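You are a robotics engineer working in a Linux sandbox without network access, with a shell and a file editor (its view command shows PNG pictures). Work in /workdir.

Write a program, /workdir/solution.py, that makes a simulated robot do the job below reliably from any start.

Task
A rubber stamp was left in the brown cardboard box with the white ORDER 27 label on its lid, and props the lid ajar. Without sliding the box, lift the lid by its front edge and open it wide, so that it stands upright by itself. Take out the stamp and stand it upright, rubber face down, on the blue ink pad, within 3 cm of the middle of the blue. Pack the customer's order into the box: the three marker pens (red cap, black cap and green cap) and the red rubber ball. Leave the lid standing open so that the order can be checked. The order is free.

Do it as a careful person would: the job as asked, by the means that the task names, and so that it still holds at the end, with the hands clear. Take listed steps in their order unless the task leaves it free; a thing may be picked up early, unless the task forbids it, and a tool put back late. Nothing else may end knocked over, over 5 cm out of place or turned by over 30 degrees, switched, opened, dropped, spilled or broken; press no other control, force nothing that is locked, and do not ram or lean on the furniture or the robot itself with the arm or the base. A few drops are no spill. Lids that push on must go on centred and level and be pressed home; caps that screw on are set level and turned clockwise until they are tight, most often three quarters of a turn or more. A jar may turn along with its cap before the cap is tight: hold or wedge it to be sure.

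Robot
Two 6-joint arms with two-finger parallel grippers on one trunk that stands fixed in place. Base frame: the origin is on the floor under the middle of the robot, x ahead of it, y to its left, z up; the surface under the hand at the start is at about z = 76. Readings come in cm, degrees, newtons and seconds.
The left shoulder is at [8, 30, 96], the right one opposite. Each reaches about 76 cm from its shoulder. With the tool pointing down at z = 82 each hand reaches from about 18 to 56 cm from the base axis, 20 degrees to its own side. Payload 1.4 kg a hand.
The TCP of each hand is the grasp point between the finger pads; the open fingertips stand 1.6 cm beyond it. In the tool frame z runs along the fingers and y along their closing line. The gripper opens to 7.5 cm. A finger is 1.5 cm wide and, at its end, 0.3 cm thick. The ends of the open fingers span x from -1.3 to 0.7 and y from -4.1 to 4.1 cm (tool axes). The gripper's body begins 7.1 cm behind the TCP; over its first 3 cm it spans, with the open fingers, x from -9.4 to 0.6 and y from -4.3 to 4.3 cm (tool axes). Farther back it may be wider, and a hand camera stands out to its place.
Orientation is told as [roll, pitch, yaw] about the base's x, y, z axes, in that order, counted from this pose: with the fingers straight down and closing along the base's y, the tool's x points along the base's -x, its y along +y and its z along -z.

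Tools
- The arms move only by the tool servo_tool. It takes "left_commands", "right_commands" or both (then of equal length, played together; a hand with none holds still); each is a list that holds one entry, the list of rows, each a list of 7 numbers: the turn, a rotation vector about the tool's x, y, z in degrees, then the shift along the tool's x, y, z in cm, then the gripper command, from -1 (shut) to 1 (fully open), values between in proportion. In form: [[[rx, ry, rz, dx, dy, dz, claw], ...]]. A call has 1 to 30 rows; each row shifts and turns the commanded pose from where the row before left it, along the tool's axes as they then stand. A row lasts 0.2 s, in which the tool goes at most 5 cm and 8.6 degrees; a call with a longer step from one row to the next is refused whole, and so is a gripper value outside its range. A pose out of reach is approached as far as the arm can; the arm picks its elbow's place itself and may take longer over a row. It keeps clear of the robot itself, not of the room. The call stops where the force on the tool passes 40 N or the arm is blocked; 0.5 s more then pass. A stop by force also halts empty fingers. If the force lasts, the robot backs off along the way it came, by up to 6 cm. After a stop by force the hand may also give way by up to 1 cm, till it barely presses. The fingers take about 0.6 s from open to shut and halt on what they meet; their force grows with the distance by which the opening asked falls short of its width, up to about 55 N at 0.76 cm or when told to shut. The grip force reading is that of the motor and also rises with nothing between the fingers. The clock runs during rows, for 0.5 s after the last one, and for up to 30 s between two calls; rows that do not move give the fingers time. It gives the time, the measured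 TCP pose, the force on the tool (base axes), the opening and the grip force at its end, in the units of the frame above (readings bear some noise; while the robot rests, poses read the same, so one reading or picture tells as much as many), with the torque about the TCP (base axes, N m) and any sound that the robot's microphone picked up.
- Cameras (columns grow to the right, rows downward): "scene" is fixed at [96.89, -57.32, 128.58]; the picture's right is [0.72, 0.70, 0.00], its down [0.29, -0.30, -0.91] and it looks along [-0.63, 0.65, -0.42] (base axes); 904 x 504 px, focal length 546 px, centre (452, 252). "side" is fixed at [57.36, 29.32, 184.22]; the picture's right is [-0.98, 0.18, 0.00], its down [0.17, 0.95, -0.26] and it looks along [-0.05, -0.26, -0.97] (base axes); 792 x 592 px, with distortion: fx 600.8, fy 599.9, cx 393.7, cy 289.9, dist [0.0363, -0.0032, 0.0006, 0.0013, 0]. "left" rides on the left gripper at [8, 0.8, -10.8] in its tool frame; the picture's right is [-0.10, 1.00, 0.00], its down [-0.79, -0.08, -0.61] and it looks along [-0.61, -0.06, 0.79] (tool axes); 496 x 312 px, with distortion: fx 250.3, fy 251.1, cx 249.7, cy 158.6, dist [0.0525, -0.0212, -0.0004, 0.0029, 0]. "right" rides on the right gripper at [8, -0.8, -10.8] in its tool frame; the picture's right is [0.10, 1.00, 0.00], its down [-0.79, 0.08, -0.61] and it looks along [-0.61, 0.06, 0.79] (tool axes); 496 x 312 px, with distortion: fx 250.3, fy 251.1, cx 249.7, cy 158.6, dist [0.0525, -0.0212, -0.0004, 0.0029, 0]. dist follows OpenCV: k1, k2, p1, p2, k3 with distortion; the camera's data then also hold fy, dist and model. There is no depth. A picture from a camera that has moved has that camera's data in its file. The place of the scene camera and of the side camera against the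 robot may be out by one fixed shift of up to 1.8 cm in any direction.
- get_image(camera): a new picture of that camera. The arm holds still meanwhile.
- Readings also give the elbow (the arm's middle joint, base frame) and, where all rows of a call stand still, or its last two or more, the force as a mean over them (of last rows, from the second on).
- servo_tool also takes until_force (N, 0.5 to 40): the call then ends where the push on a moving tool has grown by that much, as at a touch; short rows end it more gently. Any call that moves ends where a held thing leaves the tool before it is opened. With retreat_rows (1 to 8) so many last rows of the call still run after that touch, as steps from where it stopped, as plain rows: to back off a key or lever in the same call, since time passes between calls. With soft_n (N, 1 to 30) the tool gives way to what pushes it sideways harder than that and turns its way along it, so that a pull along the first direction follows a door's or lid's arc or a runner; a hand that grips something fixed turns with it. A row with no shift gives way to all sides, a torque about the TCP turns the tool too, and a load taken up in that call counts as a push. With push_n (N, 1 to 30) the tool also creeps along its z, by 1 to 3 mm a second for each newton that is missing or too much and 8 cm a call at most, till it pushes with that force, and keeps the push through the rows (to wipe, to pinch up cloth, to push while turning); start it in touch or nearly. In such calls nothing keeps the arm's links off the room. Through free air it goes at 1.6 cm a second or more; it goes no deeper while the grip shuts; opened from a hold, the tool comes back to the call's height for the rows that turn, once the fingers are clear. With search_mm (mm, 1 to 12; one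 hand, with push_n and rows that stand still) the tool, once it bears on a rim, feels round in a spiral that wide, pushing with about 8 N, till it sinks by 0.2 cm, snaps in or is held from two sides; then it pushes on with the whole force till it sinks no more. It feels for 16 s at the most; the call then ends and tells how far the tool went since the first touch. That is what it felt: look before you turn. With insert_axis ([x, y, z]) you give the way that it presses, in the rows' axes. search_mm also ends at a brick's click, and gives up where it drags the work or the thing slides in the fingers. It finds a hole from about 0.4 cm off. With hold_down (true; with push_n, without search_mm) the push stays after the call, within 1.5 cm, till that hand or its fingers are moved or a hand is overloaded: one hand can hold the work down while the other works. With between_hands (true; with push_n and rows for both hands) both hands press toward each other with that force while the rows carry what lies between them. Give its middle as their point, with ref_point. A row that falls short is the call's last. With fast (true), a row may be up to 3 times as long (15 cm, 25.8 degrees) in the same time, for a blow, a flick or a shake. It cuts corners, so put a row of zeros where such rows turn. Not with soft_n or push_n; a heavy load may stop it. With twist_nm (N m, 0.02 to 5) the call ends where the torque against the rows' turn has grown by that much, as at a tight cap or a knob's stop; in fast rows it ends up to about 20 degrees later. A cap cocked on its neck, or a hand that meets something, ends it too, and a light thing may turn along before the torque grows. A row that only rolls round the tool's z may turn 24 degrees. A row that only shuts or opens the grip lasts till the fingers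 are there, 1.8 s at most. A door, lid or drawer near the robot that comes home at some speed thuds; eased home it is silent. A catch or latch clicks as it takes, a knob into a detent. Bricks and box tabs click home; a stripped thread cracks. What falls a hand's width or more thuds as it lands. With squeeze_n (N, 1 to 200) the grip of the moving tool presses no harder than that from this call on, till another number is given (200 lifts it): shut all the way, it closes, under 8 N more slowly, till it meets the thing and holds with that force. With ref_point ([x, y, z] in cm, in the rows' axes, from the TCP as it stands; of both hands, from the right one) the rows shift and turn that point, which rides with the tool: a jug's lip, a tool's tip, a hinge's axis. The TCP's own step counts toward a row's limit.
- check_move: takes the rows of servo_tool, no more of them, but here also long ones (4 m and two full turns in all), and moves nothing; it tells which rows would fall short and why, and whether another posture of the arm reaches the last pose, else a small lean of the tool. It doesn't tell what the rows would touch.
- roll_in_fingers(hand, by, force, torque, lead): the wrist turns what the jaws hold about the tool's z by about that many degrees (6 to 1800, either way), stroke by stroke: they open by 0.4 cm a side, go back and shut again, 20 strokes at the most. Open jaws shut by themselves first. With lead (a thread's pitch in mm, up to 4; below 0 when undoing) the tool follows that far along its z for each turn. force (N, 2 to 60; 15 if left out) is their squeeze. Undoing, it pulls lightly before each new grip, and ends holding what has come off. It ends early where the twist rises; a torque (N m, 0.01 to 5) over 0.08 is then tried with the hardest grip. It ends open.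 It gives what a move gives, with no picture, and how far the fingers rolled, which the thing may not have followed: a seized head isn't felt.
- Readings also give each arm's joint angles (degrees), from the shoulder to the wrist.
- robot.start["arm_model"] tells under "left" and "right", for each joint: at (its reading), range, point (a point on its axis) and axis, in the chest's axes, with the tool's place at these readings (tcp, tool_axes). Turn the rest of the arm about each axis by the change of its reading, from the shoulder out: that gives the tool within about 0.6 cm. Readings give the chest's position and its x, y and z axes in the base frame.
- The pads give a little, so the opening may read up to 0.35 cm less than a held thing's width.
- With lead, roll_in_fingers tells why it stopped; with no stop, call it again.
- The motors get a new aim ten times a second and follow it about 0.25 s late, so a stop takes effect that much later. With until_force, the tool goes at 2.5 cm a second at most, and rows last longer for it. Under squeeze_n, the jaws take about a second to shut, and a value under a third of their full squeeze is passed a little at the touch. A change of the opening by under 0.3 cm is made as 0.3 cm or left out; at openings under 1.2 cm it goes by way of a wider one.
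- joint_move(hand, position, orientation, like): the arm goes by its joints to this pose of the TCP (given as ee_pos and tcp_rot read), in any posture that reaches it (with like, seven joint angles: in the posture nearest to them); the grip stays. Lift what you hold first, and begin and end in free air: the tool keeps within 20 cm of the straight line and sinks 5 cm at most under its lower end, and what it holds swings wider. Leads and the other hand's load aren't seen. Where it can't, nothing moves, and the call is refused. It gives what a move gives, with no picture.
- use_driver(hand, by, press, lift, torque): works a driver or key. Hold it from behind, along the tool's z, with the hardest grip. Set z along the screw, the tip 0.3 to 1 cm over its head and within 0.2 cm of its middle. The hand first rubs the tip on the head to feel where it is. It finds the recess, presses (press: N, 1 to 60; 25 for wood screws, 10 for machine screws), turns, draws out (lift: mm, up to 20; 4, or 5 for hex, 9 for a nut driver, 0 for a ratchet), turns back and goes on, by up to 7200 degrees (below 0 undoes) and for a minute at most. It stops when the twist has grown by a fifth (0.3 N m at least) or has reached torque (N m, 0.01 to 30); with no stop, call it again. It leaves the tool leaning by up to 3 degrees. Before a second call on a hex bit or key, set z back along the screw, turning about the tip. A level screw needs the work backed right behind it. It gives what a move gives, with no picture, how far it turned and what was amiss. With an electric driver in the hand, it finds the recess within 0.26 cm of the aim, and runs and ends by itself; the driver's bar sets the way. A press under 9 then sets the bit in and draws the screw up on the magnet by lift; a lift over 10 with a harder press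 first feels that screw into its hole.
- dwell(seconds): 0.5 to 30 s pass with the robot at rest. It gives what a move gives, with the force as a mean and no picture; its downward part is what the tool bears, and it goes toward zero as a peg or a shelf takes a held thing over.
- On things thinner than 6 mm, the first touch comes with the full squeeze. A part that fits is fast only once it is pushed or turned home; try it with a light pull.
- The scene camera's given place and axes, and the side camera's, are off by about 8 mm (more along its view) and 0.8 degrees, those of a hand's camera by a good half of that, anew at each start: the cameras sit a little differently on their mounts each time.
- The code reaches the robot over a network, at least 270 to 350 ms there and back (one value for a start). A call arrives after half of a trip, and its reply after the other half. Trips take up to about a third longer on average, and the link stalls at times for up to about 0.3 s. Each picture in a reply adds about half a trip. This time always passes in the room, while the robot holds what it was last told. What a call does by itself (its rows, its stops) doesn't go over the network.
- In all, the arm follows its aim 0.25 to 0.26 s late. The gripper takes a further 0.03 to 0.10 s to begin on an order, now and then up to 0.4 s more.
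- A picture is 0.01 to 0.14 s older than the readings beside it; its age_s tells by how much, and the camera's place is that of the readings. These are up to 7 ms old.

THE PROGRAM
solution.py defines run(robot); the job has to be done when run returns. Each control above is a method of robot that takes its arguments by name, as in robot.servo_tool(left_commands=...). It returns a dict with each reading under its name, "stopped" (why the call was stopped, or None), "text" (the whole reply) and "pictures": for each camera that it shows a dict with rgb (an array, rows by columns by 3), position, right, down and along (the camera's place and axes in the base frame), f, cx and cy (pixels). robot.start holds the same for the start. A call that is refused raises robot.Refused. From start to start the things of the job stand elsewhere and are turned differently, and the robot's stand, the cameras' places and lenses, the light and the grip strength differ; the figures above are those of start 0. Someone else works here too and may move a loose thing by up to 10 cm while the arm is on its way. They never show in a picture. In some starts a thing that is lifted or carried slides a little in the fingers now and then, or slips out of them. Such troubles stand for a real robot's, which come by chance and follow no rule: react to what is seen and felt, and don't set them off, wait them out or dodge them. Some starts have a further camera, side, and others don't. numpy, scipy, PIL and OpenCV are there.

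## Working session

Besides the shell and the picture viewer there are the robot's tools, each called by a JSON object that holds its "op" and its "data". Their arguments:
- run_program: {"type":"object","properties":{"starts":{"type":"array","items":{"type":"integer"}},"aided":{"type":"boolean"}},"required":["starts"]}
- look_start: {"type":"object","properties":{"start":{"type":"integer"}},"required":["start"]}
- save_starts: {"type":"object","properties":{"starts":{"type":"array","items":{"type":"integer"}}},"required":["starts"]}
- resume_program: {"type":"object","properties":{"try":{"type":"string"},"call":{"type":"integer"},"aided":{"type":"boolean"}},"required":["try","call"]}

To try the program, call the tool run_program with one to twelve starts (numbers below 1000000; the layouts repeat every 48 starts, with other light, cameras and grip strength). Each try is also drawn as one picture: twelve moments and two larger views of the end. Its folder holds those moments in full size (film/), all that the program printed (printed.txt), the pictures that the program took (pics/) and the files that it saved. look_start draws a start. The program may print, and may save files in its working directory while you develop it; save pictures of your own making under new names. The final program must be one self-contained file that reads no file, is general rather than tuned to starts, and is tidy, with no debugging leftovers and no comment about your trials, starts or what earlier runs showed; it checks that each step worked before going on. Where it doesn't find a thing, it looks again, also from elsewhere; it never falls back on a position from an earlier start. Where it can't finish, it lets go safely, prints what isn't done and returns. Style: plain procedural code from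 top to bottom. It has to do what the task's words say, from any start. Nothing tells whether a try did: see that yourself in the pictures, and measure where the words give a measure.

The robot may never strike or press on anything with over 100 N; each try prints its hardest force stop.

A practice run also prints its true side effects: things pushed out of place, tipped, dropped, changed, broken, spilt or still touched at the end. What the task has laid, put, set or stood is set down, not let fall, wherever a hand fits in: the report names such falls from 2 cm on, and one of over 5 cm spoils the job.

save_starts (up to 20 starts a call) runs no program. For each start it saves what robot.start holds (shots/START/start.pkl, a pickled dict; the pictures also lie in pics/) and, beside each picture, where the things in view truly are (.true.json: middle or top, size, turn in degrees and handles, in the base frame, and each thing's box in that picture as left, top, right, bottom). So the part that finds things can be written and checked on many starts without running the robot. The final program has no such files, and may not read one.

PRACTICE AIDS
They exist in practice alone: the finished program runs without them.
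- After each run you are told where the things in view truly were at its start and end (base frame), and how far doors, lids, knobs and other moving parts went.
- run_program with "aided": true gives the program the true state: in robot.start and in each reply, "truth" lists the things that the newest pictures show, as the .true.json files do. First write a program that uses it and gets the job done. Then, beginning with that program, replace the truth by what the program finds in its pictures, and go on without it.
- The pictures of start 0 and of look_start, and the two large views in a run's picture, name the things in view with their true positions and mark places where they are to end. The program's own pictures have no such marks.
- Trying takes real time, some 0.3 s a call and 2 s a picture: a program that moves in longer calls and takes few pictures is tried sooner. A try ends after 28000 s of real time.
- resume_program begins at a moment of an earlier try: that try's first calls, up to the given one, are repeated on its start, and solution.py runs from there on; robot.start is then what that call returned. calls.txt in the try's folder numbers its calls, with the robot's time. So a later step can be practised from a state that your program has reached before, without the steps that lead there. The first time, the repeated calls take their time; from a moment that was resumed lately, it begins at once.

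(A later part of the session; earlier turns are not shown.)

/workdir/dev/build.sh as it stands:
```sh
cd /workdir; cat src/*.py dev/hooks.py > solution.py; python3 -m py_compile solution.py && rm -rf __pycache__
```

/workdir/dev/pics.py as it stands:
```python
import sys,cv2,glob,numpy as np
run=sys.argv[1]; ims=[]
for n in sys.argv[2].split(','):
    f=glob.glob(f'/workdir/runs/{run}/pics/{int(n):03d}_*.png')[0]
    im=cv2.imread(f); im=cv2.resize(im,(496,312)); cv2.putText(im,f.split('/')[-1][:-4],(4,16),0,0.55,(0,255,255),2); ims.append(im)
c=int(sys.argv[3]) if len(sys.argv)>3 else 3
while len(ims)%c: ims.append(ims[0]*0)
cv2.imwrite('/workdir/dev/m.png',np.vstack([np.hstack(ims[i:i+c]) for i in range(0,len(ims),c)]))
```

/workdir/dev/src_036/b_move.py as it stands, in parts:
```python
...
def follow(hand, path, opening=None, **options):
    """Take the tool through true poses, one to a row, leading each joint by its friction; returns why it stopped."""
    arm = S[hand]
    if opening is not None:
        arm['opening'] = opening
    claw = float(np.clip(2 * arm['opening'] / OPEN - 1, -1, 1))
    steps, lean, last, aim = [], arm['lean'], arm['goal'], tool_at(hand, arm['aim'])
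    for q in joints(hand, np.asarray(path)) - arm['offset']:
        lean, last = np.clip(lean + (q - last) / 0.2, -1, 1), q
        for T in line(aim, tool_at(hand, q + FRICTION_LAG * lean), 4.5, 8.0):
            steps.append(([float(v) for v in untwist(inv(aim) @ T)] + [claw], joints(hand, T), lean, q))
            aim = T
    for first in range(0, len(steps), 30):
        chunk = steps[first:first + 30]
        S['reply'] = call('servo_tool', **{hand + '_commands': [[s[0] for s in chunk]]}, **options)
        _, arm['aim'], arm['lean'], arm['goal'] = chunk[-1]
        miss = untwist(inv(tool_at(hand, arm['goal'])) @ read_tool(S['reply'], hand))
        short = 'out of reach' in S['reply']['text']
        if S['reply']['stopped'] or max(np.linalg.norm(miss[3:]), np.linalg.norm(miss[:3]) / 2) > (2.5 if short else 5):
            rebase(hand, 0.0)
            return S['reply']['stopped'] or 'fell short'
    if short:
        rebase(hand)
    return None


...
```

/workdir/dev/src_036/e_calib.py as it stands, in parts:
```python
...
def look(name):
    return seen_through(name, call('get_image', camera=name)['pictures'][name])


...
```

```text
truly, at the start (base frame, cm): box lid middle [60.3, -15.0, 82.3], turned to 7.7 degrees (shut 0.0, open 98.0); ink pad top [47.9, 31.2, 77.4], turned 121.0 degrees; marker pen middle [42.0, 7.0, 76.9], turned 0.0 degrees; marker pen middle [52.0, 9.0, 76.9], turned -115.0 degrees; marker pen middle [46.0, -35.0, 76.9], turned 0.0 degrees; rubber ball middle [38.9, 14.9, 78.2], turned -30.0 degrees; ink pad middle [44.8, 29.3, 76.8], turned 121.0 degrees; order box middle [59.9, -15.0, 78.9], turned 0.0 degrees; lid right back tab middle [63.1, 35.7, 76.1], turned to 0.0 degrees (shut 88.0, open 0.0); lid right back tab middle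 [63.4, 35.2, 76.3], turned to 0.0 degrees (shut 88.0, open 0.0); lid right flap middle [62.8, 20.9, 76.1], turned to 0.0 degrees (shut 73.0, open 0.0); lid right flap middle [63.3, 20.4, 76.3], turned to 0.0 degrees (shut 73.0, open 0.0); tray right flap middle [64.0, 51.0, 76.3], turned to -0.0 degrees (shut 90.0, open 0.0); lid right corner tab middle [62.7, 7.3, 76.1], turned to 0.0 degrees (shut 85.0, open 0.0); tray right flap middle [63.8, 51.5, 76.1], turned to 0.0 degrees (shut 90.0, open 0.0); lid right corner tab middle [63.3, 6.8, 76.3], turned to 0.0 degrees (shut 85.0, open 0.0)
truly, at the end (base frame, cm): box lid middle [77.8, -15.0, 87.5], turned to 97.1 degrees (shut 0.0, open 98.0); rubber stamp middle [47.8, 30.8, 81.3], turned -59.0 degrees; ink pad top [47.9, 31.2, 77.4], turned 121.0 degrees; marker pen middle [57.2, -19.7, 77.1], turned -1.0 degrees; order box tray top [60.0, -15.0, 76.2], turned 0.0 degrees; marker pen middle [58.4, -16.1, 77.1], turned 179.0 degrees; marker pen middle [59.3, -12.9, 77.1], turned 1.0 degrees; rubber ball middle [55.4, -9.0, 78.4], turned -52.0 degrees; ink pad middle [44.8, 29.3, 76.8], turned 121.0 degrees; order box middle [60.0, -15.0, 78.9], turned 0.0 degrees; box lid middle [46.9, -69.4, 93.6], turned to -0.0 degrees (shut 0.0, open 98.0); box lid middle [47.1, -70.3, 100.1], turned to -0.0 degrees (shut 0.0, open 98.0); lid right back tab middle [63.1, 35.7, 76.1], turned to 0.0 degrees (shut 88.0, open 0.0); takeaway box middle [46.6, -69.4, 91.8], turned 177.0 degrees; lid right back tab middle [63.4, 35.2, 76.3], turned to 0.0 degrees (shut 88.0, open 0.0); takeaway box middle [46.3, -68.4, 111.1], turned 176.0 degrees
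truly, parts that move: box lid turns from 0 (shut) to 98 (open) degrees: 7.7 at the start, 7.7 to 97.5 on the way, 97.1 at the end; lid right back tab turns from 88 (shut) to 0 (open) degrees: 0 at the start, 0 to 0 on the way, 0 at the end; lid right back tab turns from 88 (shut) to 0 (open) degrees: 0 at the start, 0 to 0 on the way, 0 at the end; lid right flap turns from 73 (shut) to 0 (open) degrees: 0 at the start, 0 to 0 on the way, 0 at the end; lid right flap turns from 73 (shut) to 0 (open) degrees: 0 at the start, 0 to 0 on the way, 0 at the end; tray right flap turns from 90 (shut) to 0 (open) degrees: -0 at the start, -0 to -0 on the way, -0 at the end; lid right corner tab turns from 85 (shut) to 0 (open) degrees: 0 at the start, 0 to 0 on the way, 0 at the end; tray right flap turns from 90 (shut) to 0 (open) degrees: 0 at the start, 0 to 0 on the way, 0 at the end
The lid stands open, the stamp is on the pad and the order is packed.

start 276: the program ran to its end; ended at 553 s after 211 calls; force stops 0; side effects: none; picture: runs/039_start276/film.png
truly, at the start (base frame, cm): box lid middle [55.3, -5.0, 82.3], turned to 7.7 degrees (shut 0.0, open 98.0); ink pad top [45.8, 42.2, 77.4], turned 166.0 degrees; marker pen middle [37.0, 17.0, 76.9], turned 0.0 degrees; marker pen middle [47.0, 19.0, 76.9], turned -115.0 degrees; marker pen middle [41.0, -25.0, 76.9], turned 0.0 degrees; rubber ball middle [33.1, 33.2, 78.2], turned -163.0 degrees; ink pad middle [44.9, 38.7, 76.8], turned 166.0 degrees; lid right flap middle [57.8, 30.9, 76.1], turned to 0.0 degrees (shut 73.0, open 0.0); lid right flap middle [58.3, 30.4, 76.3], turned to 0.0 degrees (shut 73.0, open 0.0); lid right corner tab middle [57.7, 17.3, 76.1], turned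 to 0.0 degrees (shut 85.0, open 0.0); lid right corner tab middle [58.3, 16.8, 76.3], turned to 0.0 degrees (shut 85.0, open 0.0); lid right back tab middle [58.4, 45.2, 76.3], turned to 0.0 degrees (shut 88.0, open 0.0); lid right back tab middle [58.1, 45.7, 76.1], turned to 0.0 degrees (shut 88.0, open 0.0); box lid middle [41.9, -59.4, 93.6], turned to -0.0 degrees (shut 0.0, open 98.0); box lid middle [42.0, -60.3, 87.2], turned to -0.0 degrees (shut 0.0, open 98.0); order box middle [54.9, -5.0, 78.9], turned 0.0 degrees
truly, at the end (base frame, cm): box lid middle [72.7, -5.0, 87.5], turned to 97.0 degrees (shut 0.0, open 98.0); rubber stamp middle [45.9, 42.2, 81.3], turned -16.0 degrees; ink pad top [45.8, 42.2, 77.4], turned 166.0 degrees; marker pen middle [51.8, -6.4, 77.1], turned 1.0 degrees; order box tray top [55.0, -5.0, 76.2], turned 0.0 degrees; marker pen middle [52.9, -9.9, 77.1], turned 176.0 degrees; marker pen middle [53.0, -3.0, 77.1], turned -2.0 degrees; rubber ball middle [50.4, 1.8, 78.4], turned 168.0 degrees; ink pad middle [44.9, 38.7, 76.8], turned 166.0 degrees; box lid middle [41.9, -59.4, 93.6], turned to -0.0 degrees (shut 0.0, open 98.0); box lid middle [42.1, -60.3, 100.1], turned to -0.0 degrees (shut 0.0, open 98.0); box lid middle [42.0, -60.3, 87.2], turned to -0.0 degrees (shut 0.0, open 98.0); box lid middle [41.8, -60.8, 106.5], turned to -0.0 degrees (shut 0.0, open 98.0); box lid middle [41.6, -58.4, 112.9], turned to -0.0 degrees (shut 0.0, open 98.0); takeaway box middle [41.4, -57.7, 117.5], turned 177.0 degrees; box lid middle [42.2, -59.6, 80.8], turned to -0.0 degrees (shut 0.0, open 98.0)
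truly, parts that move: box lid turns from 0 (shut) to 98 (open) degrees: 7.7 at the start, 7.7 to 97.2 on the way, 97 at the end; lid right flap turns from 73 (shut) to 0 (open) degrees: 0 at the start, 0 to 0 on the way, 0 at the end; lid right flap turns from 73 (shut) to 0 (open) degrees: 0 at the start, 0 to 0 on the way, 0 at the end; lid right corner tab turns from 85 (shut) to 0 (open) degrees: 0 at the start, 0 to 0 on the way, 0 at the end; lid right corner tab turns from 85 (shut) to 0 (open) degrees: 0 at the start, 0 to 0 on the way, 0 at the end; lid right back tab turns from 88 (shut) to 0 (open) degrees: 0 at the start, 0 to 0 on the way, 0 at the end; lid right back tab turns from 88 (shut) to 0 (open) degrees: 0 at the start, 0 to 0 on the way, 0 at the end; box lid turns from 0 (shut) to 98 (open) degrees: -0 at the start, -0 to -0 on the way, -0 at the end
The lid stands open, the stamp is on the pad and the order is packed.
```

View /workdir/runs/039_start263/film.png

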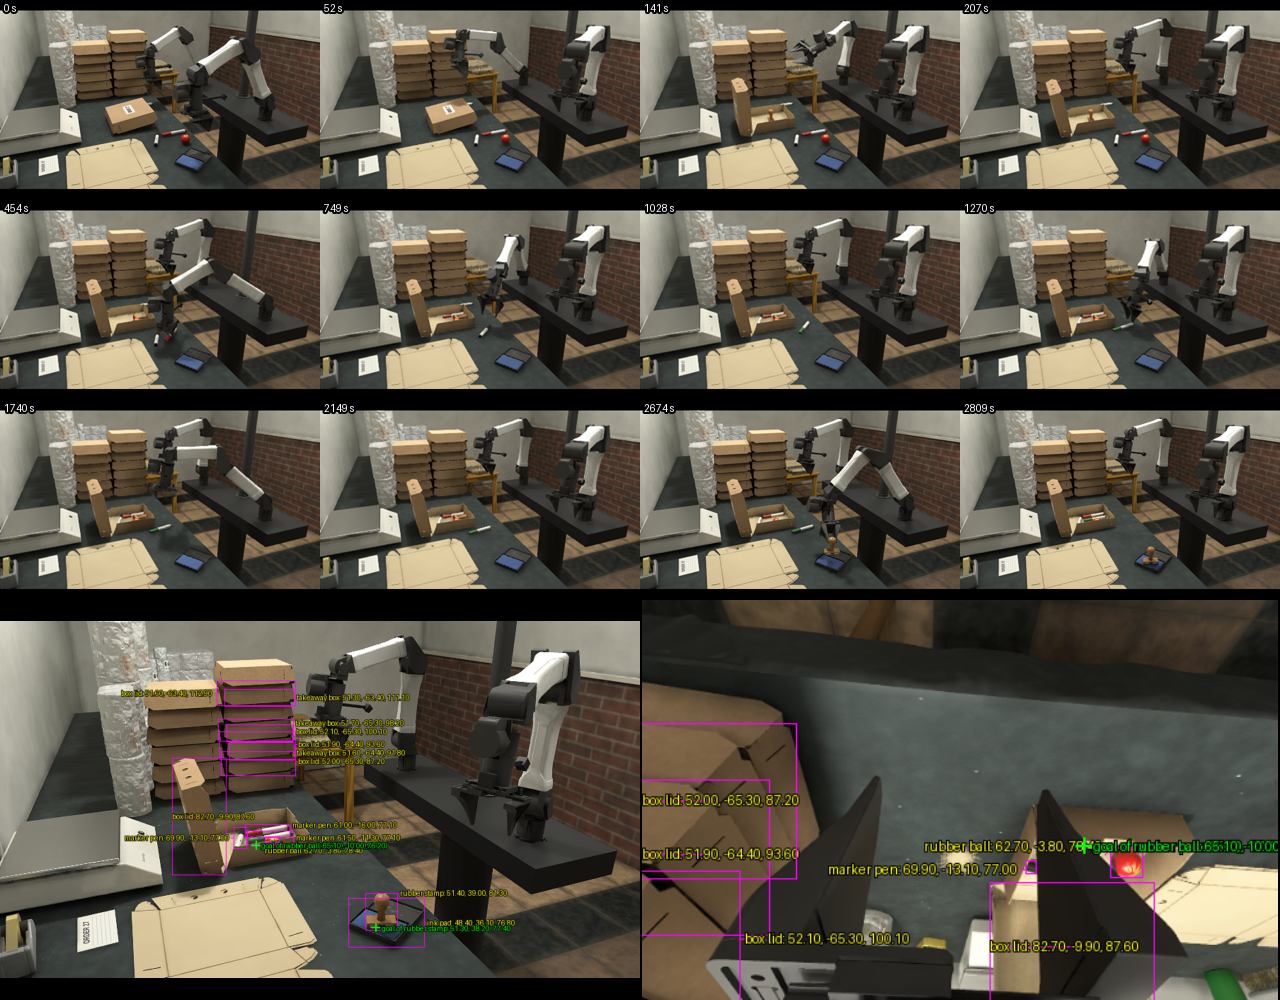

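```bash
cd /workdir && wc -l src/*.py && cat src/z_run.py | head -330
```

```text
  172 src/a_geom.py
  266 src/b_move.py
   82 src/c_cam.py
  138 src/d_box.py
  205 src/e_calib.py
  302 src/f_things.py
  230 src/g_lid.py
  183 src/h_plan.py
  193 src/i_look.py
  241 src/j_carry.py
  127 src/z_run.py
 2139 total
# ---------------------------------------------------------------- the job

def take_over(robot):
    start = robot.start
    S.clear()
    S.update(robot=robot, reply=start, box=None, lid=LID_AJAR, misses=dict.fromkeys(SHAPES, 0), brush=0.5,
             things={}, empty={}, casts={}, bench=[],
             free=[np.array(start[hand + '_ee_pos'], float) for hand in SIDE],
             fixed={name: np.zeros(6) for name in start['pictures'] if name not in SIDE})
    for hand in SIDE:
        cam = camera(start['pictures'][hand])
        S[hand] = {'offset': np.zeros(6), 'base': np.zeros(3), 'opening': OPEN, 'holds': None,
                   'lens': cam, 'pictures': [cam['rgb']]}
        S[hand]['seat'] = inv(read_tool(start, hand)) @ cam['T']
        rebase(hand, 0.0)
        fit_mount(hand)


def measure_up():
    """Find the box and calibrate arms and cameras on it; it must stand still meanwhile."""
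    S['views'] = []
    find_box()
    park_both()
    for hand in ('left', 'right'):
        calibrate(hand)
        park(hand)
    for name in sorted({cam['name'] for cam, _, _ in S['views']} - set(SIDE)):
        B = lidded_box_in(look(name))
        dbg('still', name, B is not None and box_shift(B))
        if B is not None and box_shift(B) > 2:
            raise Trouble('the box has been moved')


def prepare():
    for _ in range(3):
        if attempt(measure_up):
            survey(('pad',) + ORDER)
            return
        recover()
    raise Trouble('the box cannot be measured')


def done(name):
    """Whether a thing, as last seen, is where it belongs."""
    T = S['things'].get(name)
    if T is None or (name == 'stamp' and 'pad' not in S['things']):
        return False
    if name == 'stamp':
        return T[2, 2] > 0.9 and np.linalg.norm((T - S['things']['pad'])[:2, 3]) < 2.0
    return in_tray(outline_of(name), -0.5).all()


def locate(name):
    """Find a thing and make sure of it from close by."""
    for _ in range(4):
        if survey([name]):
            break
        if confirm(name):
            return
    raise Trouble('the %s is not to be seen' % name)


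def see_to(name):
    if name == 'stamp':
        locate('pad')
    locate(name)
    if not done(name):
        bring(name)


def move_things(failures):
    for _ in range(35):
        left = [name for name in failures if not done(name) and failures[name] < 7]
        if not left:
            return
        name = min(left, key=lambda name: failures[name] // 2)
        if not attempt(see_to, name):
            failures[name] += 1
            recover()


def inspect():
    """Look over the finished work once more, and at the stamp from a new side."""
    follow_tray()
    if 'pad' in S['things']:
        confirm('pad')
    if 'stamp' in S['things']:
        confirm('stamp', sides=(2, -2, 0, 0))
    middle = apply(S['box'], [TRAY_FRONT / 2, 0, 1])
    hand = nearest_hand(middle)
    park(other(hand))
    cam = view(hand, middle, ring(middle, 9))
    for name in ORDER:
        if name in S['things'] and not refresh(cam, name, [name]):
            confirm(name)
    check_lid(hand)


def left_undone():
    jobs = {'open the lid wide': S['lid'] >= LID_UPRIGHT, 'stand the stamp on the pad': done('stamp')}
    jobs.update({'pack the ' + name: done(name) for name in ORDER})
    return [job for job, finished in jobs.items() if not finished]


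def do_job():
    prepare()
    failures = dict.fromkeys(('stamp',) + ORDER, 0)
    for _ in range(3):
        if S['lid'] < LID_UPRIGHT:
            open_lid()
        move_things(failures)
        if not attempt(inspect):
            recover()
        elif not left_undone():
            return


def run(robot):
    take_over(robot)
    attempt(do_job)
    recover()
    undone = left_undone()
    if undone:
        print('Not done:', ', '.join(undone))
    else:
        print('The lid stands open, the stamp is on the pad and the order is packed.')
    dbg('undone', undone)
```

```bash
cd /workdir && cat src/h_plan.py src/j_carry.py
```

```text
# ---------------------------------------------------------------- planning where to grasp and where to set down

# The point of the tool frame that goes to the thing's middle, the openings to choose from, the widths of a good grip
# and the squeeze.
GRIPS = {'ball': ((-0.1, 0, 0.5), (7.0, 6.0), (3.6, 4.9), 22), 'stamp': ((-0.1, 0, 0.3), (6.0,), (1.0, 3.4), 40)}
GRIPS.update({name: ((-0.1, 0, 1.05), (4.4, 3.2), (1.2, 2.3), 30) for name in PENS})
FINGERTIPS, LET_GO = ((0.7, 0, 1.65), (-0.6, 0, 1.65)), 1.4
PEN_LANES, BALL_LANES = (2.3, -1.2, -4.7), (6.6, 7.0)


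def above_ground(T, opening, ground, gap=0.25):
    """Raise tool poses just as far as the fingertips need."""
    tips = [(x, y, z) for x, z in ((0.7, 1.65), (-0.6, 1.65), (-3.4, -1.7))
            for y in (-opening / 2 - 0.3, opening / 2 + 0.3)]
    rise = np.maximum(ground + gap - apply(T, tips)[..., 2].min(-1), 0)
    return shifted(T, rise[..., None] * UP), rise


def lift_height(P):
    return np.where(in_tray(P), TRAY_WALL + 2.0, 4.5)


def backed(T, distance):
    return shifted(T, -distance * T[..., :3, 2])


def stand_off(T):
    """From where the hand camera has a last good look at a thing and its neighbours."""
    return shifted(backed(T, 7), 2 * UP)


def posture_cost(hand, T, ends):
    """Cost of tool poses by their lean and by how near they and the ends of their ways are to the joint limits."""
    room = np.min([slack(hand, stop) for stop in [T] + ends], 0)
    lean = np.degrees(np.arccos(np.clip(-T[:, 2, 2], -1, 1))) / 30 + np.abs(T[:, 2, 1]) * 8
    return np.where(room > 2, np.maximum(14 - room, 0) / 5 + lean + np.abs(joints(hand, T)[:, 5]) / 150, np.inf)


def crowding_cost(gap, least=0.35, wanted=1.8):
    return np.where(gap > least, 3 * np.maximum(wanted - gap, 0) ** 1.5, np.inf)


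def arm_gap(hand, T, ends, opening, blocks):
    stops = [T] + [shifted(T, (end - T)[:, :3, 3] * part) for end in ends for part in (0.3, 0.65, 1)]
    return np.min([clearance(hand, stop, opening, blocks, landing=True) for stop in stops], 0)


def toppled(name, T):
    return name == 'stamp' and T[2, 2] < 0.7


def grasp_options(hand, name, T, count=5000):
    """Tool poses that grasp a thing at T, their openings and their costs."""
    point, openings, _, _ = GRIPS[name]
    heading, middle = PICK.uniform(0, 360, count), np.tile(T[:3, 3], (count, 1))
    shift = PICK.choice([0, 0, -1.5, 1.5, -3], count) * (name in PENS)
    skew = PICK.normal(0, 18, count).clip(-35, 35) * toppled(name, T)
    if name in PENS or toppled(name, T):
        axis = T[:3, 0] if name in PENS else T[:3, 2]
        heading = np.degrees(np.arctan2(axis[1], axis[0])) + 180 * PICK.integers(2, size=count) + skew
        middle += shift[:, None] * axis
    lean = PICK.normal(0, 9, (count, 1)).clip(-22, 22) * rot(heading[:, None] * UP)[:, :, 0]
    R = rot(lean) @ tool_axes(heading, PICK.uniform(-42, 68, count), 0)
    options, blocks = [], scene_blocks(name) + robot_blocks(hand, True)
    for rank, opening in enumerate(openings):
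        G, rise = above_ground(pose(R, middle - R @ point), opening, support(T[:3, 3]))
        ends = [stand_off(G), shifted(G, lift_height(T[:3, 3]) * UP)]
        cost = posture_cost(hand, G, ends) + np.where(rise < 0.55, 3 * rise, np.inf)
        cost = cost + np.abs(shift) / 2 + np.abs(skew) / 8 + rank
        ok = np.flatnonzero(np.isfinite(cost))[:500]
        if len(ok):
            cost = cost[ok] + crowding_cost(arm_gap(hand, G[ok], [end[ok] for end in ends], opening, blocks))
            options += [option for option in zip(G[ok], itertools.repeat(opening), cost) if np.isfinite(option[2])]
    return options


def relay_spots(count):
    """Places on the open bench between the things that are known to stand on it, and their costs."""
    corners = apply(S['box'], [[x, y, 0] for x in (TRAY_FRONT, 0) for y in (-TRAY_HALF, TRAY_HALF)])
    hull = cv2.convexHull(np.vstack([corners] + S['bench'])[:, :2].astype(np.float32))
    P = np.c_[PICK.uniform(25, 60, count), PICK.uniform(-16, 16, count), np.zeros(count)]
    inside = np.array([cv2.pointPolygonTest(hull, tuple(p[:2]), True) for p in P])
    far = np.max([np.linalg.norm((P - arm_root(hand))[:, :2], axis=1) for hand in SIDE], 0)
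    return P, np.where((inside > 0) & ~in_tray(P, -3), np.maximum(far - 44, 0) / 4 + np.maximum(4 - inside, 0), np.inf)


def tray_spots(name, count):
    """Places and turns in the tray, and their costs: the ball keeps to its side, the pens to three lanes beside it."""
    B, stray = S['box'], PICK.random(count) < 0.3
    side = np.sign(apply(inv(B), S['things'].get('ball', np.eye(4))[:3, 3])[1] + 1e-6)
    lanes = np.array(PEN_LANES if name in PENS else BALL_LANES)
    y = np.where(stray, PICK.uniform(-8.5, 8.5, count), PICK.choice(lanes, count) + PICK.normal(0, 0.2, count))
    turn = PICK.normal(0, np.where(stray, 35, 6))
    astray = np.abs(y[:, None] - lanes).min(1)
    cost = np.minimum(3 * astray + (turn / 7) ** 2, 12) if name in PENS else np.minimum(6 * astray, 20)
    P = apply(B, np.c_[PICK.uniform(TRAY_FRONT + 2, -4, count), side * y, np.zeros(count)])
    spin = 180 * PICK.integers(2, size=count) if name in PENS else PICK.uniform(0, 360, count)
    return P, yaw_of(B) + turn + spin, cost


def targets_for(name, goal, T, count, dip):
    """Poses in which a thing may be set down in the tray, on the pad or on the bench, and their costs.

    A pen may go down with one end first, by up to dip degrees. A toppled stamp may be laid down again,
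    best with its knob towards the robot, from where it can be stood up."""
    if goal == 'tray':
        P, yaw, cost = tray_spots(name, count)
    elif goal == 'pad':
        turn = PICK.normal(0, 30, count)
        P, cost = np.tile(S['things']['pad'][:3, 3], (count, 1)), (np.abs(turn) / 25) ** 2
        yaw = yaw_of(S['things']['pad']) + turn + 180 * PICK.integers(2, size=count)
    else:
        (P, cost), yaw = relay_spots(count), PICK.uniform(0, 360, count)
    turns, heights = (np.array(part) for part in zip(*SHAPES[name]['rests'][:3]))
    rest = PICK.integers(len(heights), size=count) * (goal == 'bench' and toppled(name, T))
    pitch = PICK.uniform(-dip, dip, count) * (PICK.random(count) < 0.5) * (name in PENS)
    R = rot(yaw[:, None] * UP) @ turns[rest]
    if name in PENS:
        roll = PICK.normal(np.degrees(np.arctan2(T[2, 1], T[2, 2])), 14, count)
        R = R @ rot(pitch[:, None] * [0, 1, 0]) @ rot(roll[:, None] * [1, 0, 0])
    elif name == 'ball':
        R = R @ rot(PICK.normal(0, 22, (count, 3))) @ T[:3, :3]
    else:
        R = R @ rot(180 * PICK.integers(2, size=(count, 1)) * UP)
        cost = cost + (rest > 0) * (12 + 10 * R[:, 0, 2])
    P[:, 2] = support(P) + heights[rest] + 5.85 * np.abs(np.sin(np.radians(pitch)))
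    targets, balls = pose(R, P), SHAPES[name]['balls']
    gap = gap_to(scene_blocks(name, goal), apply(targets, balls[:, :3]), balls[:, 3])
    front = gap_to(tray_blocks()[:1], apply(targets, balls[:, :3]), balls[:, 3])
    crowding = {'tray': crowding_cost(gap, 0.7, 1.5) + crowding_cost(front, 1.2, 2.8) / 2,
                'bench': crowding_cost(gap, 1.5, 4) / 3, 'pad': 0}
    cost = cost + np.abs(pitch) / 2 + crowding[goal]
    return targets[np.isfinite(cost)], cost[np.isfinite(cost)]


def placings(hand, name, goal, T, grips, costs, opening):
    """Ways to set down a thing, now at T, with one of the grips, cheapest first: cost, grip, tool pose, target."""
    targets, target_costs = targets_for(name, goal, T, *((20000, 10) if S[hand]['holds'] else (2500, 0)))
    if not len(targets) or not len(grips):
        return []
    pairs = PICK.permutation(len(grips) * len(targets))[:40000]
    i, j = pairs % len(grips), pairs // len(grips)
    tool, rise = above_ground(targets[j] @ grips[i], opening, support(targets[j, :3, 3]), 0.2)
    over = shifted(tool, lift_height(tool[:, :3, 3])[:, None] * UP)
    cost = costs[i] + target_costs[j] + posture_cost(hand, tool, [over]) + np.where(rise < 1.0, 2 * rise, np.inf)
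    cost += np.abs(joints(hand, tool) - joints(hand, T @ grips)[i]).max(1) / 60
    ranked = np.argsort(cost)[:np.isfinite(cost).sum()]
    ok = np.r_[ranked[:600], ranked[600::len(ranked) // 1000 + 1]]
    if not len(ok):
        return []
    blocks = scene_blocks(name) + robot_blocks(hand, True)
    cost = cost[ok] + crowding_cost(arm_gap(hand, tool[ok], [over[ok]], opening, blocks), 0.5)
    return [(cost[k], i[ok[k]], tool[ok[k]], targets[j[ok[k]]]) for k in np.argsort(cost)[:40] if np.isfinite(cost[k])]


def carries(hand, name, goal, T):
    """Ways for one hand to bring a thing from T to the goal, cheapest first."""
    options = grasp_options(hand, name, T)
    if not options:
        return []
    grasps, openings, costs = (np.array(part) for part in zip(*options))
    found = placings(hand, name, goal, T, inv(T) @ grasps, costs, sum(GRIPS[name][2]) / 2 + LET_GO + 0.2)
    return [{'cost': cost, 'hand': hand, 'goal': goal, 'grasp': grasps[i], 'opening': openings[i], 'target': target}
            for cost, i, _, target in found]


def plan_move(name):
    """The cheapest way to bring a thing to its goal, if need be by setting it down for the other hand first."""
    T, goal = S['things'][name], 'pad' if name == 'stamp' else 'tray'
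    for brush in (0.5, 1.1):
        S['brush'] = brush
        plans = [plan for hand in SIDE for plan in carries(hand, name, goal, T)[:1]]
        if min([plan['cost'] for plan in plans], default=np.inf) > 10:
            for first in [plan for hand in SIDE for plan in carries(hand, name, 'bench', T)[:40:8]]:
                for second in [plan for hand in SIDE for plan in carries(hand, name, goal, first['target'])[:1]]:
                    plans.append(dict(first, cost=first['cost'] + second['cost'] + (7 if name == 'ball' else 3)))
        if plans:
            break
    else:
        raise Trouble('no way to bring the %s to the %s' % (name, goal))
    return min(plans, key=lambda plan: plan['cost'])


# ---------------------------------------------------------------- picking up and setting down

def gone_from(name, A, B):
    """How far the ends of a thing lie apart in two poses."""
    ends = [[0, 0, 0]] + [[0, 0, -KNOB_HEIGHT]] * (name == 'stamp') + [[6, 0, 0], [-6, 0, 0]] * (name in PENS)
    return np.linalg.norm(apply(A, ends) - apply(B, ends), axis=1).max()


def grasp_moved(name, grasp, A, B):
    """The grasp, planned for a thing at A, carried over to the thing at B."""
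    if name in PENS:
        return B @ inv(A) @ grasp
    return shifted(grasp, B[:3, 3] - A[:3, 3])


def reach_for(name):
    """Bring a hand round a thing, following it with the hand camera; returns the plan.

    If the thing seems to have moved, it is looked at from above. Where that shows it in its old place,
    the next approach takes only small corrections from its close pictures."""
    def anything_moved():
        return any(gone_from(n, T, S['things'].get(n, T)) > 1.5 for n, T in planned_for.items()
                   if n == name or np.linalg.norm((S['things'].get(n, T) - plan['grasp'])[:3, 3]) < 14)

    def grasp():
        return grasp_moved(name, plan['grasp'], planned_for[name], S['things'][name])

    def look_from_above():
        if not confirm(name, hand):
            raise Trouble('the %s is not where it was' % name)

    def still_there():
        seen = refresh(look(hand), name)
        if false_alarm and anything_moved():
            S['things'].update(planned_for)
        return false_alarm or (seen and not anything_moved())
    seen_by, false_alarm = nearest_hand(S['things'][name][:3, 3]), False
    for _ in range(6):
        plan, planned_for = plan_move(name), dict(S['things'])
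        hand = plan['hand']
        dbg('plan', name, hand, plan['goal'], plan['cost'], plan['opening'], 'tilt', np.degrees(np.arccos(-plan['grasp'][2, 2])))
        if hand != seen_by:
            seen_by = hand
            look_from_above()
            if anything_moved():
                continue
        park(other(hand))
        if width(hand) < OPEN - 0.3:
            set_fingers(hand, OPEN)
        travel(hand, stand_off(grasp()))
        if still_there():
            must(glide(hand, backed(grasp(), 3.2), 0.9, opening=plan['opening']))
            settle(hand, backed(grasp(), 3.2), 0.4, 2)
            if still_there():
                must(glide(hand, grasp(), 0.6))
                settle(hand, grasp(), (0.5, 0.5, 0.4 if name in PENS else 0.25), 3)
                dbg('at', (where(hand) - grasp())[:3, 3])
                return plan
            must(glide(hand, stand_off(plan['grasp'])))
        look_from_above()
        false_alarm = gone_from(name, planned_for[name], S['things'][name]) < 1.5
    raise Trouble('the %s cannot be got between the fingers' % name)


def holding(hand, name):
    return GRIPS[name][2][0] < width(hand) < GRIPS[name][2][1]


def centred(name, G):
    """A thing's pose in the tool frame once the fingers have closed on it."""
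    G = shifted(G, [0, -G[1, 3], 0])
    if name in PENS:
        G[:3, :3] = rot(np.degrees(np.cross(G[:3, 0], unit(G[:3, 0] * [1, 0, 1])))) @ G[:3, :3]
    return G


def lifted(hand, T, height):
    """The pose above T, drawn in a little towards the shoulder where the reach asks for it."""
    inwards = unit((arm_root(hand) - T[:3, 3]) * [1, 1, 0])
    shifts = height * UP + np.linspace(0, 1, 6)[:, None] * inwards
    return shifted(T, shifts[np.argmax(np.minimum(slack(hand, shifted(T, shifts)), 0))])


def pick_up(hand, name):
    """For a pen the fingertips go right down to the surface, and after a miss a little more firmly."""
    arm, T = S[hand], S['things'][name]
    if name in PENS:
        gap = apply(where(hand), FINGERTIPS)[:, 2].min() - support(T[:3, 3])
        must(glide(hand, shifted(aimed(hand), -(max(gap, 0) + 0.1 + 0.4 * min(S['misses'][name], 2)) * UP), 0.4))
    set_fingers(hand, 0, squeeze_n=GRIPS[name][3])
    dbg('closed', width(hand), S['reply'][hand + '_finger_force'], 'tips', apply(where(hand), FINGERTIPS)[:, 2].min() - TABLE)
    if not holding(hand, name):
        S['misses'][name] += 1
        raise Trouble('the fingers have missed the %s' % name)
    arm['holds'], arm['grip'] = name, inv(centred(name, inv(where(hand)) @ T))
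    del S['things'][name]
    rebase(hand)
    must(glide(hand, lifted(hand, aimed(hand), lift_height(T[:3, 3])), 0.8))


def check_grip(hand, cam):
    """See how the thing now sits between the fingers; returns whether it has slid."""
    arm, name = S[hand], S[hand]['holds']
    if not holding(hand, name):
        raise Trouble('the %s has slipped out of the fingers' % name)
    tool, pivot = where(hand), pose(np.eye(3), GRIPS[name][0])
    turns = [0] if name == 'ball' else range(-42, 43, 3)
    x = np.array(list(itertools.product(np.arange(-12, 13) / 5, np.arange(-6, 10) / 5, turns)))
    T = tool @ pivot @ pose(rot(x[:, 2:] * [0, 1, 0]), x[:, [0, 0, 1]] * [1, 0, 1]) @ inv(pivot) @ inv(arm['grip'])
    score, *verdict = judge(cam, SHAPES[name], T, 0.22, [])
    size = np.linalg.norm(x * [1, 1, 0.08], axis=1)
    best, verdict = np.argmax(score - 0.1 * size), np.transpose([score] + verdict)
    dbg('grip', name, width(hand), x[best], verdict[best], verdict[size.argmin()])
    if score[best] < score[size.argmin()] + (0.35 if name in PENS else 0.2) or not convincing(verdict[best], 0.35, 0.8):
        return False
    arm['grip'] = inv(T[best]) @ tool
    return True


def follow_pad(cam):
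    """Note a new place of the pad if this picture or a fixed camera shows one; returns whether it did."""
    last = S['things']['pad']
    if find(cam, 'pad', last[:3, 3], 1, 0.25) is not None:
        return False
    for name in sorted(S['fixed'], reverse=True):
        T = find(look(name), 'pad', last[:3, 3], 13, 0.5)
        if T is not None:
            moved = gone_from('pad', T, last) > 1.5
            S['things']['pad'] = T if moved else last
            return moved
    return False


def underside(hand, T):
    """Height of the lowest point of the load at a tool pose."""
    balls = load_of(hand)
    return (apply(T, balls[:, :3])[:, 2] - balls[:, 3]).min()


def touch_down(hand):
    """Go on down in small steps until the tool no longer follows, because its load is borne."""
    for _ in range(5):
        height = where(hand)[2, 3]
        must(glide(hand, shifted(aimed(hand), -0.4 * UP), 0.4))
        dbg('sank', height - where(hand)[2, 3])
        if height - where(hand)[2, 3] < 0.15:
            return


def put_down(hand, goal):
    """Carry what the hand holds to the goal, or to the bench if its grip does not allow that, and let go."""
    arm, name = S[hand], S[hand]['holds']
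    check_grip(hand, look(hand))
    for _ in range(5):
        for place in (goal, 'bench'):
            ways = placings(hand, name, place, where(hand) @ inv(arm['grip']), arm['grip'][None], np.zeros(1),
                            width(hand) + LET_GO + 0.2)
            if ways:
                break
        else:
            raise Trouble('no place to set down the %s' % name)
        tool, target = ways[0][2:]
        dbg('place', name, place, ways[0][0], untwist(inv(S['box']) @ target)[2:], 'tilt', np.degrees(np.arccos(-tool[2, 2])))
        over = shifted(tool, lift_height(target[:3, 3]) * UP)
        travel(hand, over, 2.0)
        cam = look(hand)
        if not (check_grip(hand, cam) or (place == 'tray' and follow_tray()) or (place == 'pad' and follow_pad(cam))):
            break
    ground = support(target[:3, 3])
    tool = above_ground(shifted(tool, (ground + 0.1 - underside(hand, tool)) * UP), width(hand), ground, 0.15)[0]
    must(glide(hand, shifted(tool, UP), 0.7))
    settle(hand, shifted(tool, UP), (0.45, 0.45, 0.25), 3)
    must(glide(hand, tool, 0.3))
    dbg('down', (where(hand) - tool)[:3, 3])
    if name == 'stamp':
        touch_down(hand)
    let_go(hand)
    height = ground + SHAPES[name]['rests'][0][1]
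    S['things'][name] = target if name == 'stamp' else level(*target[:2, 3], yaw_of(target), height)
    must(glide(hand, over, 0.7))
    return place


def let_go(hand):
    set_fingers(hand, min(width(hand) + LET_GO, OPEN))
    wait(0.5)
    S[hand]['holds'] = None


def back_off(hand):
    """After a step has failed: set down what is still held, get clear and park."""
    name = S[hand]['holds']
    wait(0.5)
    rebase(hand)
    if name is not None and holding(hand, name):
        if not attempt(put_down, hand, 'bench') and S[hand]['holds'] and holding(hand, name):
            lower_load(hand)
    S[hand]['holds'] = None
    if width(hand) < 4:
        set_fingers(hand, width(hand) + LET_GO)
    T = where(hand)
    ways = [end for end in (backed(T, 7), stand_off(T), shifted(T, 7 * UP)) if slack(hand, end) > 0]
    if ways and clearance(hand, T, width(hand), scene_blocks()) < 3:
        room = [clearance(hand, line(T, end), width(hand), scene_blocks()).clip(None, 2).mean() for end in ways]
        glide(hand, ways[np.argmax(room)], 0.8)


def recover():
    """Bring both hands empty to their parking places, as far as that can be done."""
    for hand in SIDE:
        attempt(back_off, hand)
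    if not attempt(park_both):
        for hand in SIDE:
            attempt(rise_and_park, hand)


def rise_and_park(hand):
    for lift in ((12, 4), (6, 10), (2, 14)):
        T = raised(hand, where(hand), *lift)
        if T is not None and where(hand)[2, 3] < TABLE + 30 and attempt(glide, hand, T):
            break
    park(hand)


def lower_load(hand):
    """Set the load down right where it is."""
    T = where(hand)
    drop = underside(hand, T) - support(T[:3, 3])
    follow(hand, line(T, shifted(T, -drop * UP), 0.5), until_force=12)
    let_go(hand)


def bring(name):
    """Move a thing to its goal or a step nearer to it, and look at where it has come to rest."""
    park_both()
    plan = reach_for(name)
    pick_up(plan['hand'], name)
    put_down(plan['hand'], plan['goal'])
    confirm(name)
```

```bash
cd /workdir && sh dev/build.sh && grep -c dbg solution.py
```

```text
23
```

{"op": "run_program", "data": {"starts": [263]}}

```text
start 263: the program ran to its end; ended at 702 s after 243 calls; force stops 0; side effects: none; picture: runs/040_start263/film.png
truly, at the start (base frame, cm): box lid middle [65.3, -10.0, 82.3], turned to 7.7 degrees (shut 0.0, open 98.0); ink pad top [51.3, 38.1, 77.4], turned 124.0 degrees; marker pen middle [47.0, 12.0, 76.9], turned 0.0 degrees; marker pen middle [57.0, 14.0, 76.9], turned -115.0 degrees; marker pen middle [51.0, -30.0, 76.9], turned 0.0 degrees; rubber ball middle [45.4, 22.1, 78.2], turned 39.0 degrees; ink pad middle [48.3, 36.1, 76.8], turned 124.0 degrees; lid right flap middle [67.8, 25.9, 76.1], turned to 0.0 degrees (shut 73.0, open 0.0); lid right flap middle [68.3, 25.4, 76.3], turned to 0.0 degrees (shut 73.0, open 0.0); order box middle [64.9, -10.0, 78.9], turned 0.0 degrees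; lid right back tab middle [68.1, 40.7, 76.1], turned to 0.0 degrees (shut 88.0, open 0.0); lid right back tab middle [68.4, 40.2, 76.3], turned to 0.0 degrees (shut 88.0, open 0.0); lid right corner tab middle [67.7, 12.3, 76.1], turned to 0.0 degrees (shut 85.0, open 0.0); lid right corner tab middle [68.3, 11.8, 76.3], turned to 0.0 degrees (shut 85.0, open 0.0); box lid middle [51.9, -64.4, 93.6], turned to -0.0 degrees (shut 0.0, open 98.0); takeaway box middle [51.6, -64.4, 91.8], turned 177.0 degrees
truly, at the end (base frame, cm): box lid middle [81.5, -10.0, 88.1], turned to 90.5 degrees (shut 0.0, open 98.0); rubber stamp middle [51.3, 38.3, 81.3], turned -53.0 degrees; ink pad top [51.3, 38.1, 77.4], turned 124.0 degrees; marker pen middle [61.9, -11.5, 77.1], turned 2.0 degrees; order box tray top [65.1, -10.0, 76.2], turned 0.0 degrees; marker pen middle [65.6, -14.7, 77.1], turned -177.0 degrees; marker pen middle [62.3, -8.0, 77.2], turned -5.0 degrees; rubber ball middle [63.1, -3.9, 78.4], turned 46.0 degrees; ink pad middle [48.3, 36.1, 76.8], turned 124.0 degrees; box lid middle [51.9, -64.4, 93.6], turned to -0.0 degrees (shut 0.0, open 98.0); box lid middle [52.1, -65.3, 100.1], turned to -0.0 degrees (shut 0.0, open 98.0); takeaway box middle [51.6, -64.4, 91.8], turned 177.0 degrees; takeaway box middle [51.7, -65.3, 98.2], turned 176.0 degrees; takeaway box middle [51.3, -63.4, 111.1], turned 176.0 degrees; box lid middle [52.0, -65.3, 87.2], turned to -0.0 degrees (shut 0.0, open 98.0); box lid middle [51.6, -63.4, 112.9], turned to -0.0 degrees (shut 0.0, open 98.0)
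truly, parts that move: box lid turns from 0 (shut) to 98 (open) degrees: 7.7 at the start, 7.7 to 7.7 on the way, 7.7 at the end; lid right flap turns from 73 (shut) to 0 (open) degrees: 0 at the start, 0 to 0 on the way, 0 at the end; lid right flap turns from 73 (shut) to 0 (open) degrees: 0 at the start, 0 to 0 on the way, 0 at the end; lid right back tab turns from 88 (shut) to 0 (open) degrees: 0 at the start, 0 to 0 on the way, 0 at the end; lid right back tab turns from 88 (shut) to 0 (open) degrees: 0 at the start, 0 to 0 on the way, 0 at the end; lid right corner tab turns from 85 (shut) to 0 (open) degrees: 0 at the start, 0 to 0 on the way, 0 at the end; lid right corner tab turns from 85 (shut) to 0 (open) degrees: 0 at the start, 0 to 0 on the way, 0 at the end; box lid turns from 0 (shut) to 98 (open) degrees: -0 at the start, -0 to -0 on the way, -0 at the end
Setback: a move was stopped: stopped in row 7 (right hand): the held thing left the tool; the commanded pose is now the measured one
The lid stands open, the stamp is on the pad and the order is packed.
```

```bash
cd /workdir && grep -E "plan|place|grip|lid|Setback|closed" runs/040_start263/out.txt | cut -c1-150 | head -60; ls runs/039_start263/pics | grep png | sed 's/.png//; s/right/R/; s/left/L/; s/scene/c/; s/side/s/; s/_//' | head -130 | tr '\n' ' '
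```

```text
[54 146s] lid 92.0
[63 182s] plan stamp left pad 12.57 6.0 tilt 65.04
[74 226s] plan stamp left pad 11.59 6.0 tilt 68.01
[80 258s] closed 3.0 38.3 tips 5.35
[82 262s] grip stamp 3.0 [0.2 0.6 6. ] [1.48 0.76 0.92 1.  ] [1.34 0.73 0.8  0.9 ]
[82 262s] place stamp pad 4.1 [124.11 -25.67  48.41   7.54] tilt 68.08
[85 272s] grip stamp 3.0 [0.2 0.2 0. ] [1.49 0.73 0.97 0.96] [1.11 0.73 0.86 0.13]
[85 272s] place stamp pad 2.74 [125.04 -25.67  48.41   7.54] tilt 68.08
[87 275s] grip stamp 3.0 [0.  0.2 0. ] [1.5  0.73 0.97 1.  ] [1.46 0.73 0.97 0.88]
[103 316s] plan ball right tray 8.71 7.0 tilt 44.69
[111 343s] closed 4.07 18.3 tips 0.56
[113 346s] grip ball 4.07 [0. 0. 0.] [1.4  0.54 1.   1.  ] [1.4  0.54 1.   1.  ]
[113 346s] place ball tray 4.27 [ 17.33 -12.97   6.95   2.34] tilt 48.43
[115 352s] grip ball 4.07 [0. 0. 0.] [1.4  0.54 1.   1.  ] [1.4  0.54 1.   1.  ]
[128 393s] plan red pen right tray 5.49 4.4 tilt 36.28
[139 422s] closed 1.58 28.6 tips 0.09
[141 425s] grip red pen 1.57 [ 0.  -0.2 -3. ] [1.12 0.39 0.89 0.8 ] [0.98 0.39 0.95 0.4 ]
[141 425s] place red pen tray 2.74 [  1.57 -13.61  -1.27   0.99] tilt 36.95
[143 432s] grip red pen 1.57 [-0.2 -0.4  0. ] [1.06 0.36 0.64 0.8 ] [0.8  0.36 0.68 0.35]
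[156 473s] plan black pen right tray 13.99 4.4 tilt 47.09
[165 511s] closed 1.85 30.0 tips 0.09
[167 514s] grip black pen 1.85 [-1.  -1.2  0. ] [1.33 0.79 0.7  1.  ] [0.99 0.36 0.76 0.4 ]
[167 514s] place black pen tray 6.8 [-177.82  -11.02   -4.87    0.99] tilt 47.7
[169 522s] grip black pen 1.85 [-0.2  0.  -3. ] [1.01 0.32 0.79 0.47] [0.86 0.36 0.8  0.  ]
[182 554s] plan green pen right tray 8.73 4.4 tilt 36.51
[189 569s] closed 1.58 28.4 tips -0.04
[191 571s] grip green pen 1.58 [-0.4 -0.4  3. ] [1.17 0.25 0.84 1.  ] [0.92 0.21 0.42 0.6 ]
[191 571s] place green pen tray 4.56 [ -0.38 -14.2    2.29   0.99] tilt 37.03
[206 608s] plan green pen right tray 8.7 4.4 tilt 29.82
[213 623s] closed 1.57 28.3 tips 0.04
[215 626s] grip green pen 1.57 [0. 0. 0.] [1.11 0.29 0.79 0.8 ] [1.11 0.29 0.79 0.8 ]
[215 626s] place green pen tray 4.84 [ -4.1  -14.15   2.25   0.99] tilt 29.79
[217 632s] grip green pen 1.57 [ 0.   0.2 -3. ] [1.1  0.32 0.51 1.  ] [1.03 0.29 0.53 0.8 ]
[239 691s] lid 91.5
000L 000R 000c 000s 001c 002s 008L 011L 013L 016L 018L 021L 025R 028R 030R 033R 035R 038R 041c 042s 045s 046c 050R 052R 057R 069R 070c 071s 084R 085c 086s 090L 094R 096R 1005L 1007L 1011R 1013R 1015R 1020R 1022R 1023s 102L 1031R 1032s 1035L 1037L 1040R 1042R 1043c 1044s 104L 107L 111L 114L 116L 122L 125L 135L 139R 141R 149L 153R 155R 157R 161R 164R 165s 173R 177L 181L 183L 188L 190L 199L 201L 205R 207R 209R 213R 216R 218R 223R 225R 226s 236R 239L 243L 245L 252L 255L 266L 268L 273L 276L 281L 283L 292L 294L 298R 301R 303R 308R 310R 311s 324R 326R 329R 332R 338R 340R 349L 351L 356R 358R 362R 367R 369R 378L 380L 384R 387R 389R 394R 396R 405L 407L 412L 414L 419L 
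```

```bash
cd /workdir && python3 dev/pics.py 039_start263 102,104,107,111,114,116,122,125,135,139,141,149,177,181,183,188,190,199,201,205,213,216,218,223 6 && python3 -c "
import cv2;im=cv2.imread('/workdir/dev/m.png');cv2.imwrite('/workdir/dev/m.png',cv2.resize(im,None,fx=0.66,fy=0.66,interpolation=cv2.INTER_AREA))"; awk 'NR>=78 && NR<=125' runs/039_start263/calls.txt | sed 's/servo_tool/S/; s/get_image/I/; s/ s / /' | tr '\n' ';'
```

```text
78 223.9 I;79 229.7 S;80 230.0 I;81 235.5 S;82 235.8 I;83 240.3 S;84 241.9 S;85 246.1 S;86 246.4 I;87 262.7 S;88 263.0 I;89 268.1 S;90 268.5 I;91 271.4 S;92 272.5 S;93 274.5 S;94 278.4 S;95 278.7 I;96 281.1 dwell;97 282.5 dwell;98 282.8 I;99 284.9 S;100 286.3 S;101 287.7 dwell;102 291.2 S;103 292.6 S;104 299.1 S;105 300.8 S;106 304.6 S;107 305.0 I;108 310.0 S;109 315.0 S;110 315.4 I;111 319.4 S;112 319.7 I;113 326.8 S;114 329.3 dwell;115 330.7 dwell;116 332.1 S;117 333.6 S;118 336.7 S;119 337.0 I;120 341.7 S;121 349.8 S;122 350.1 I;123 354.9 S;124 355.2 I;125 358.5 S;
```

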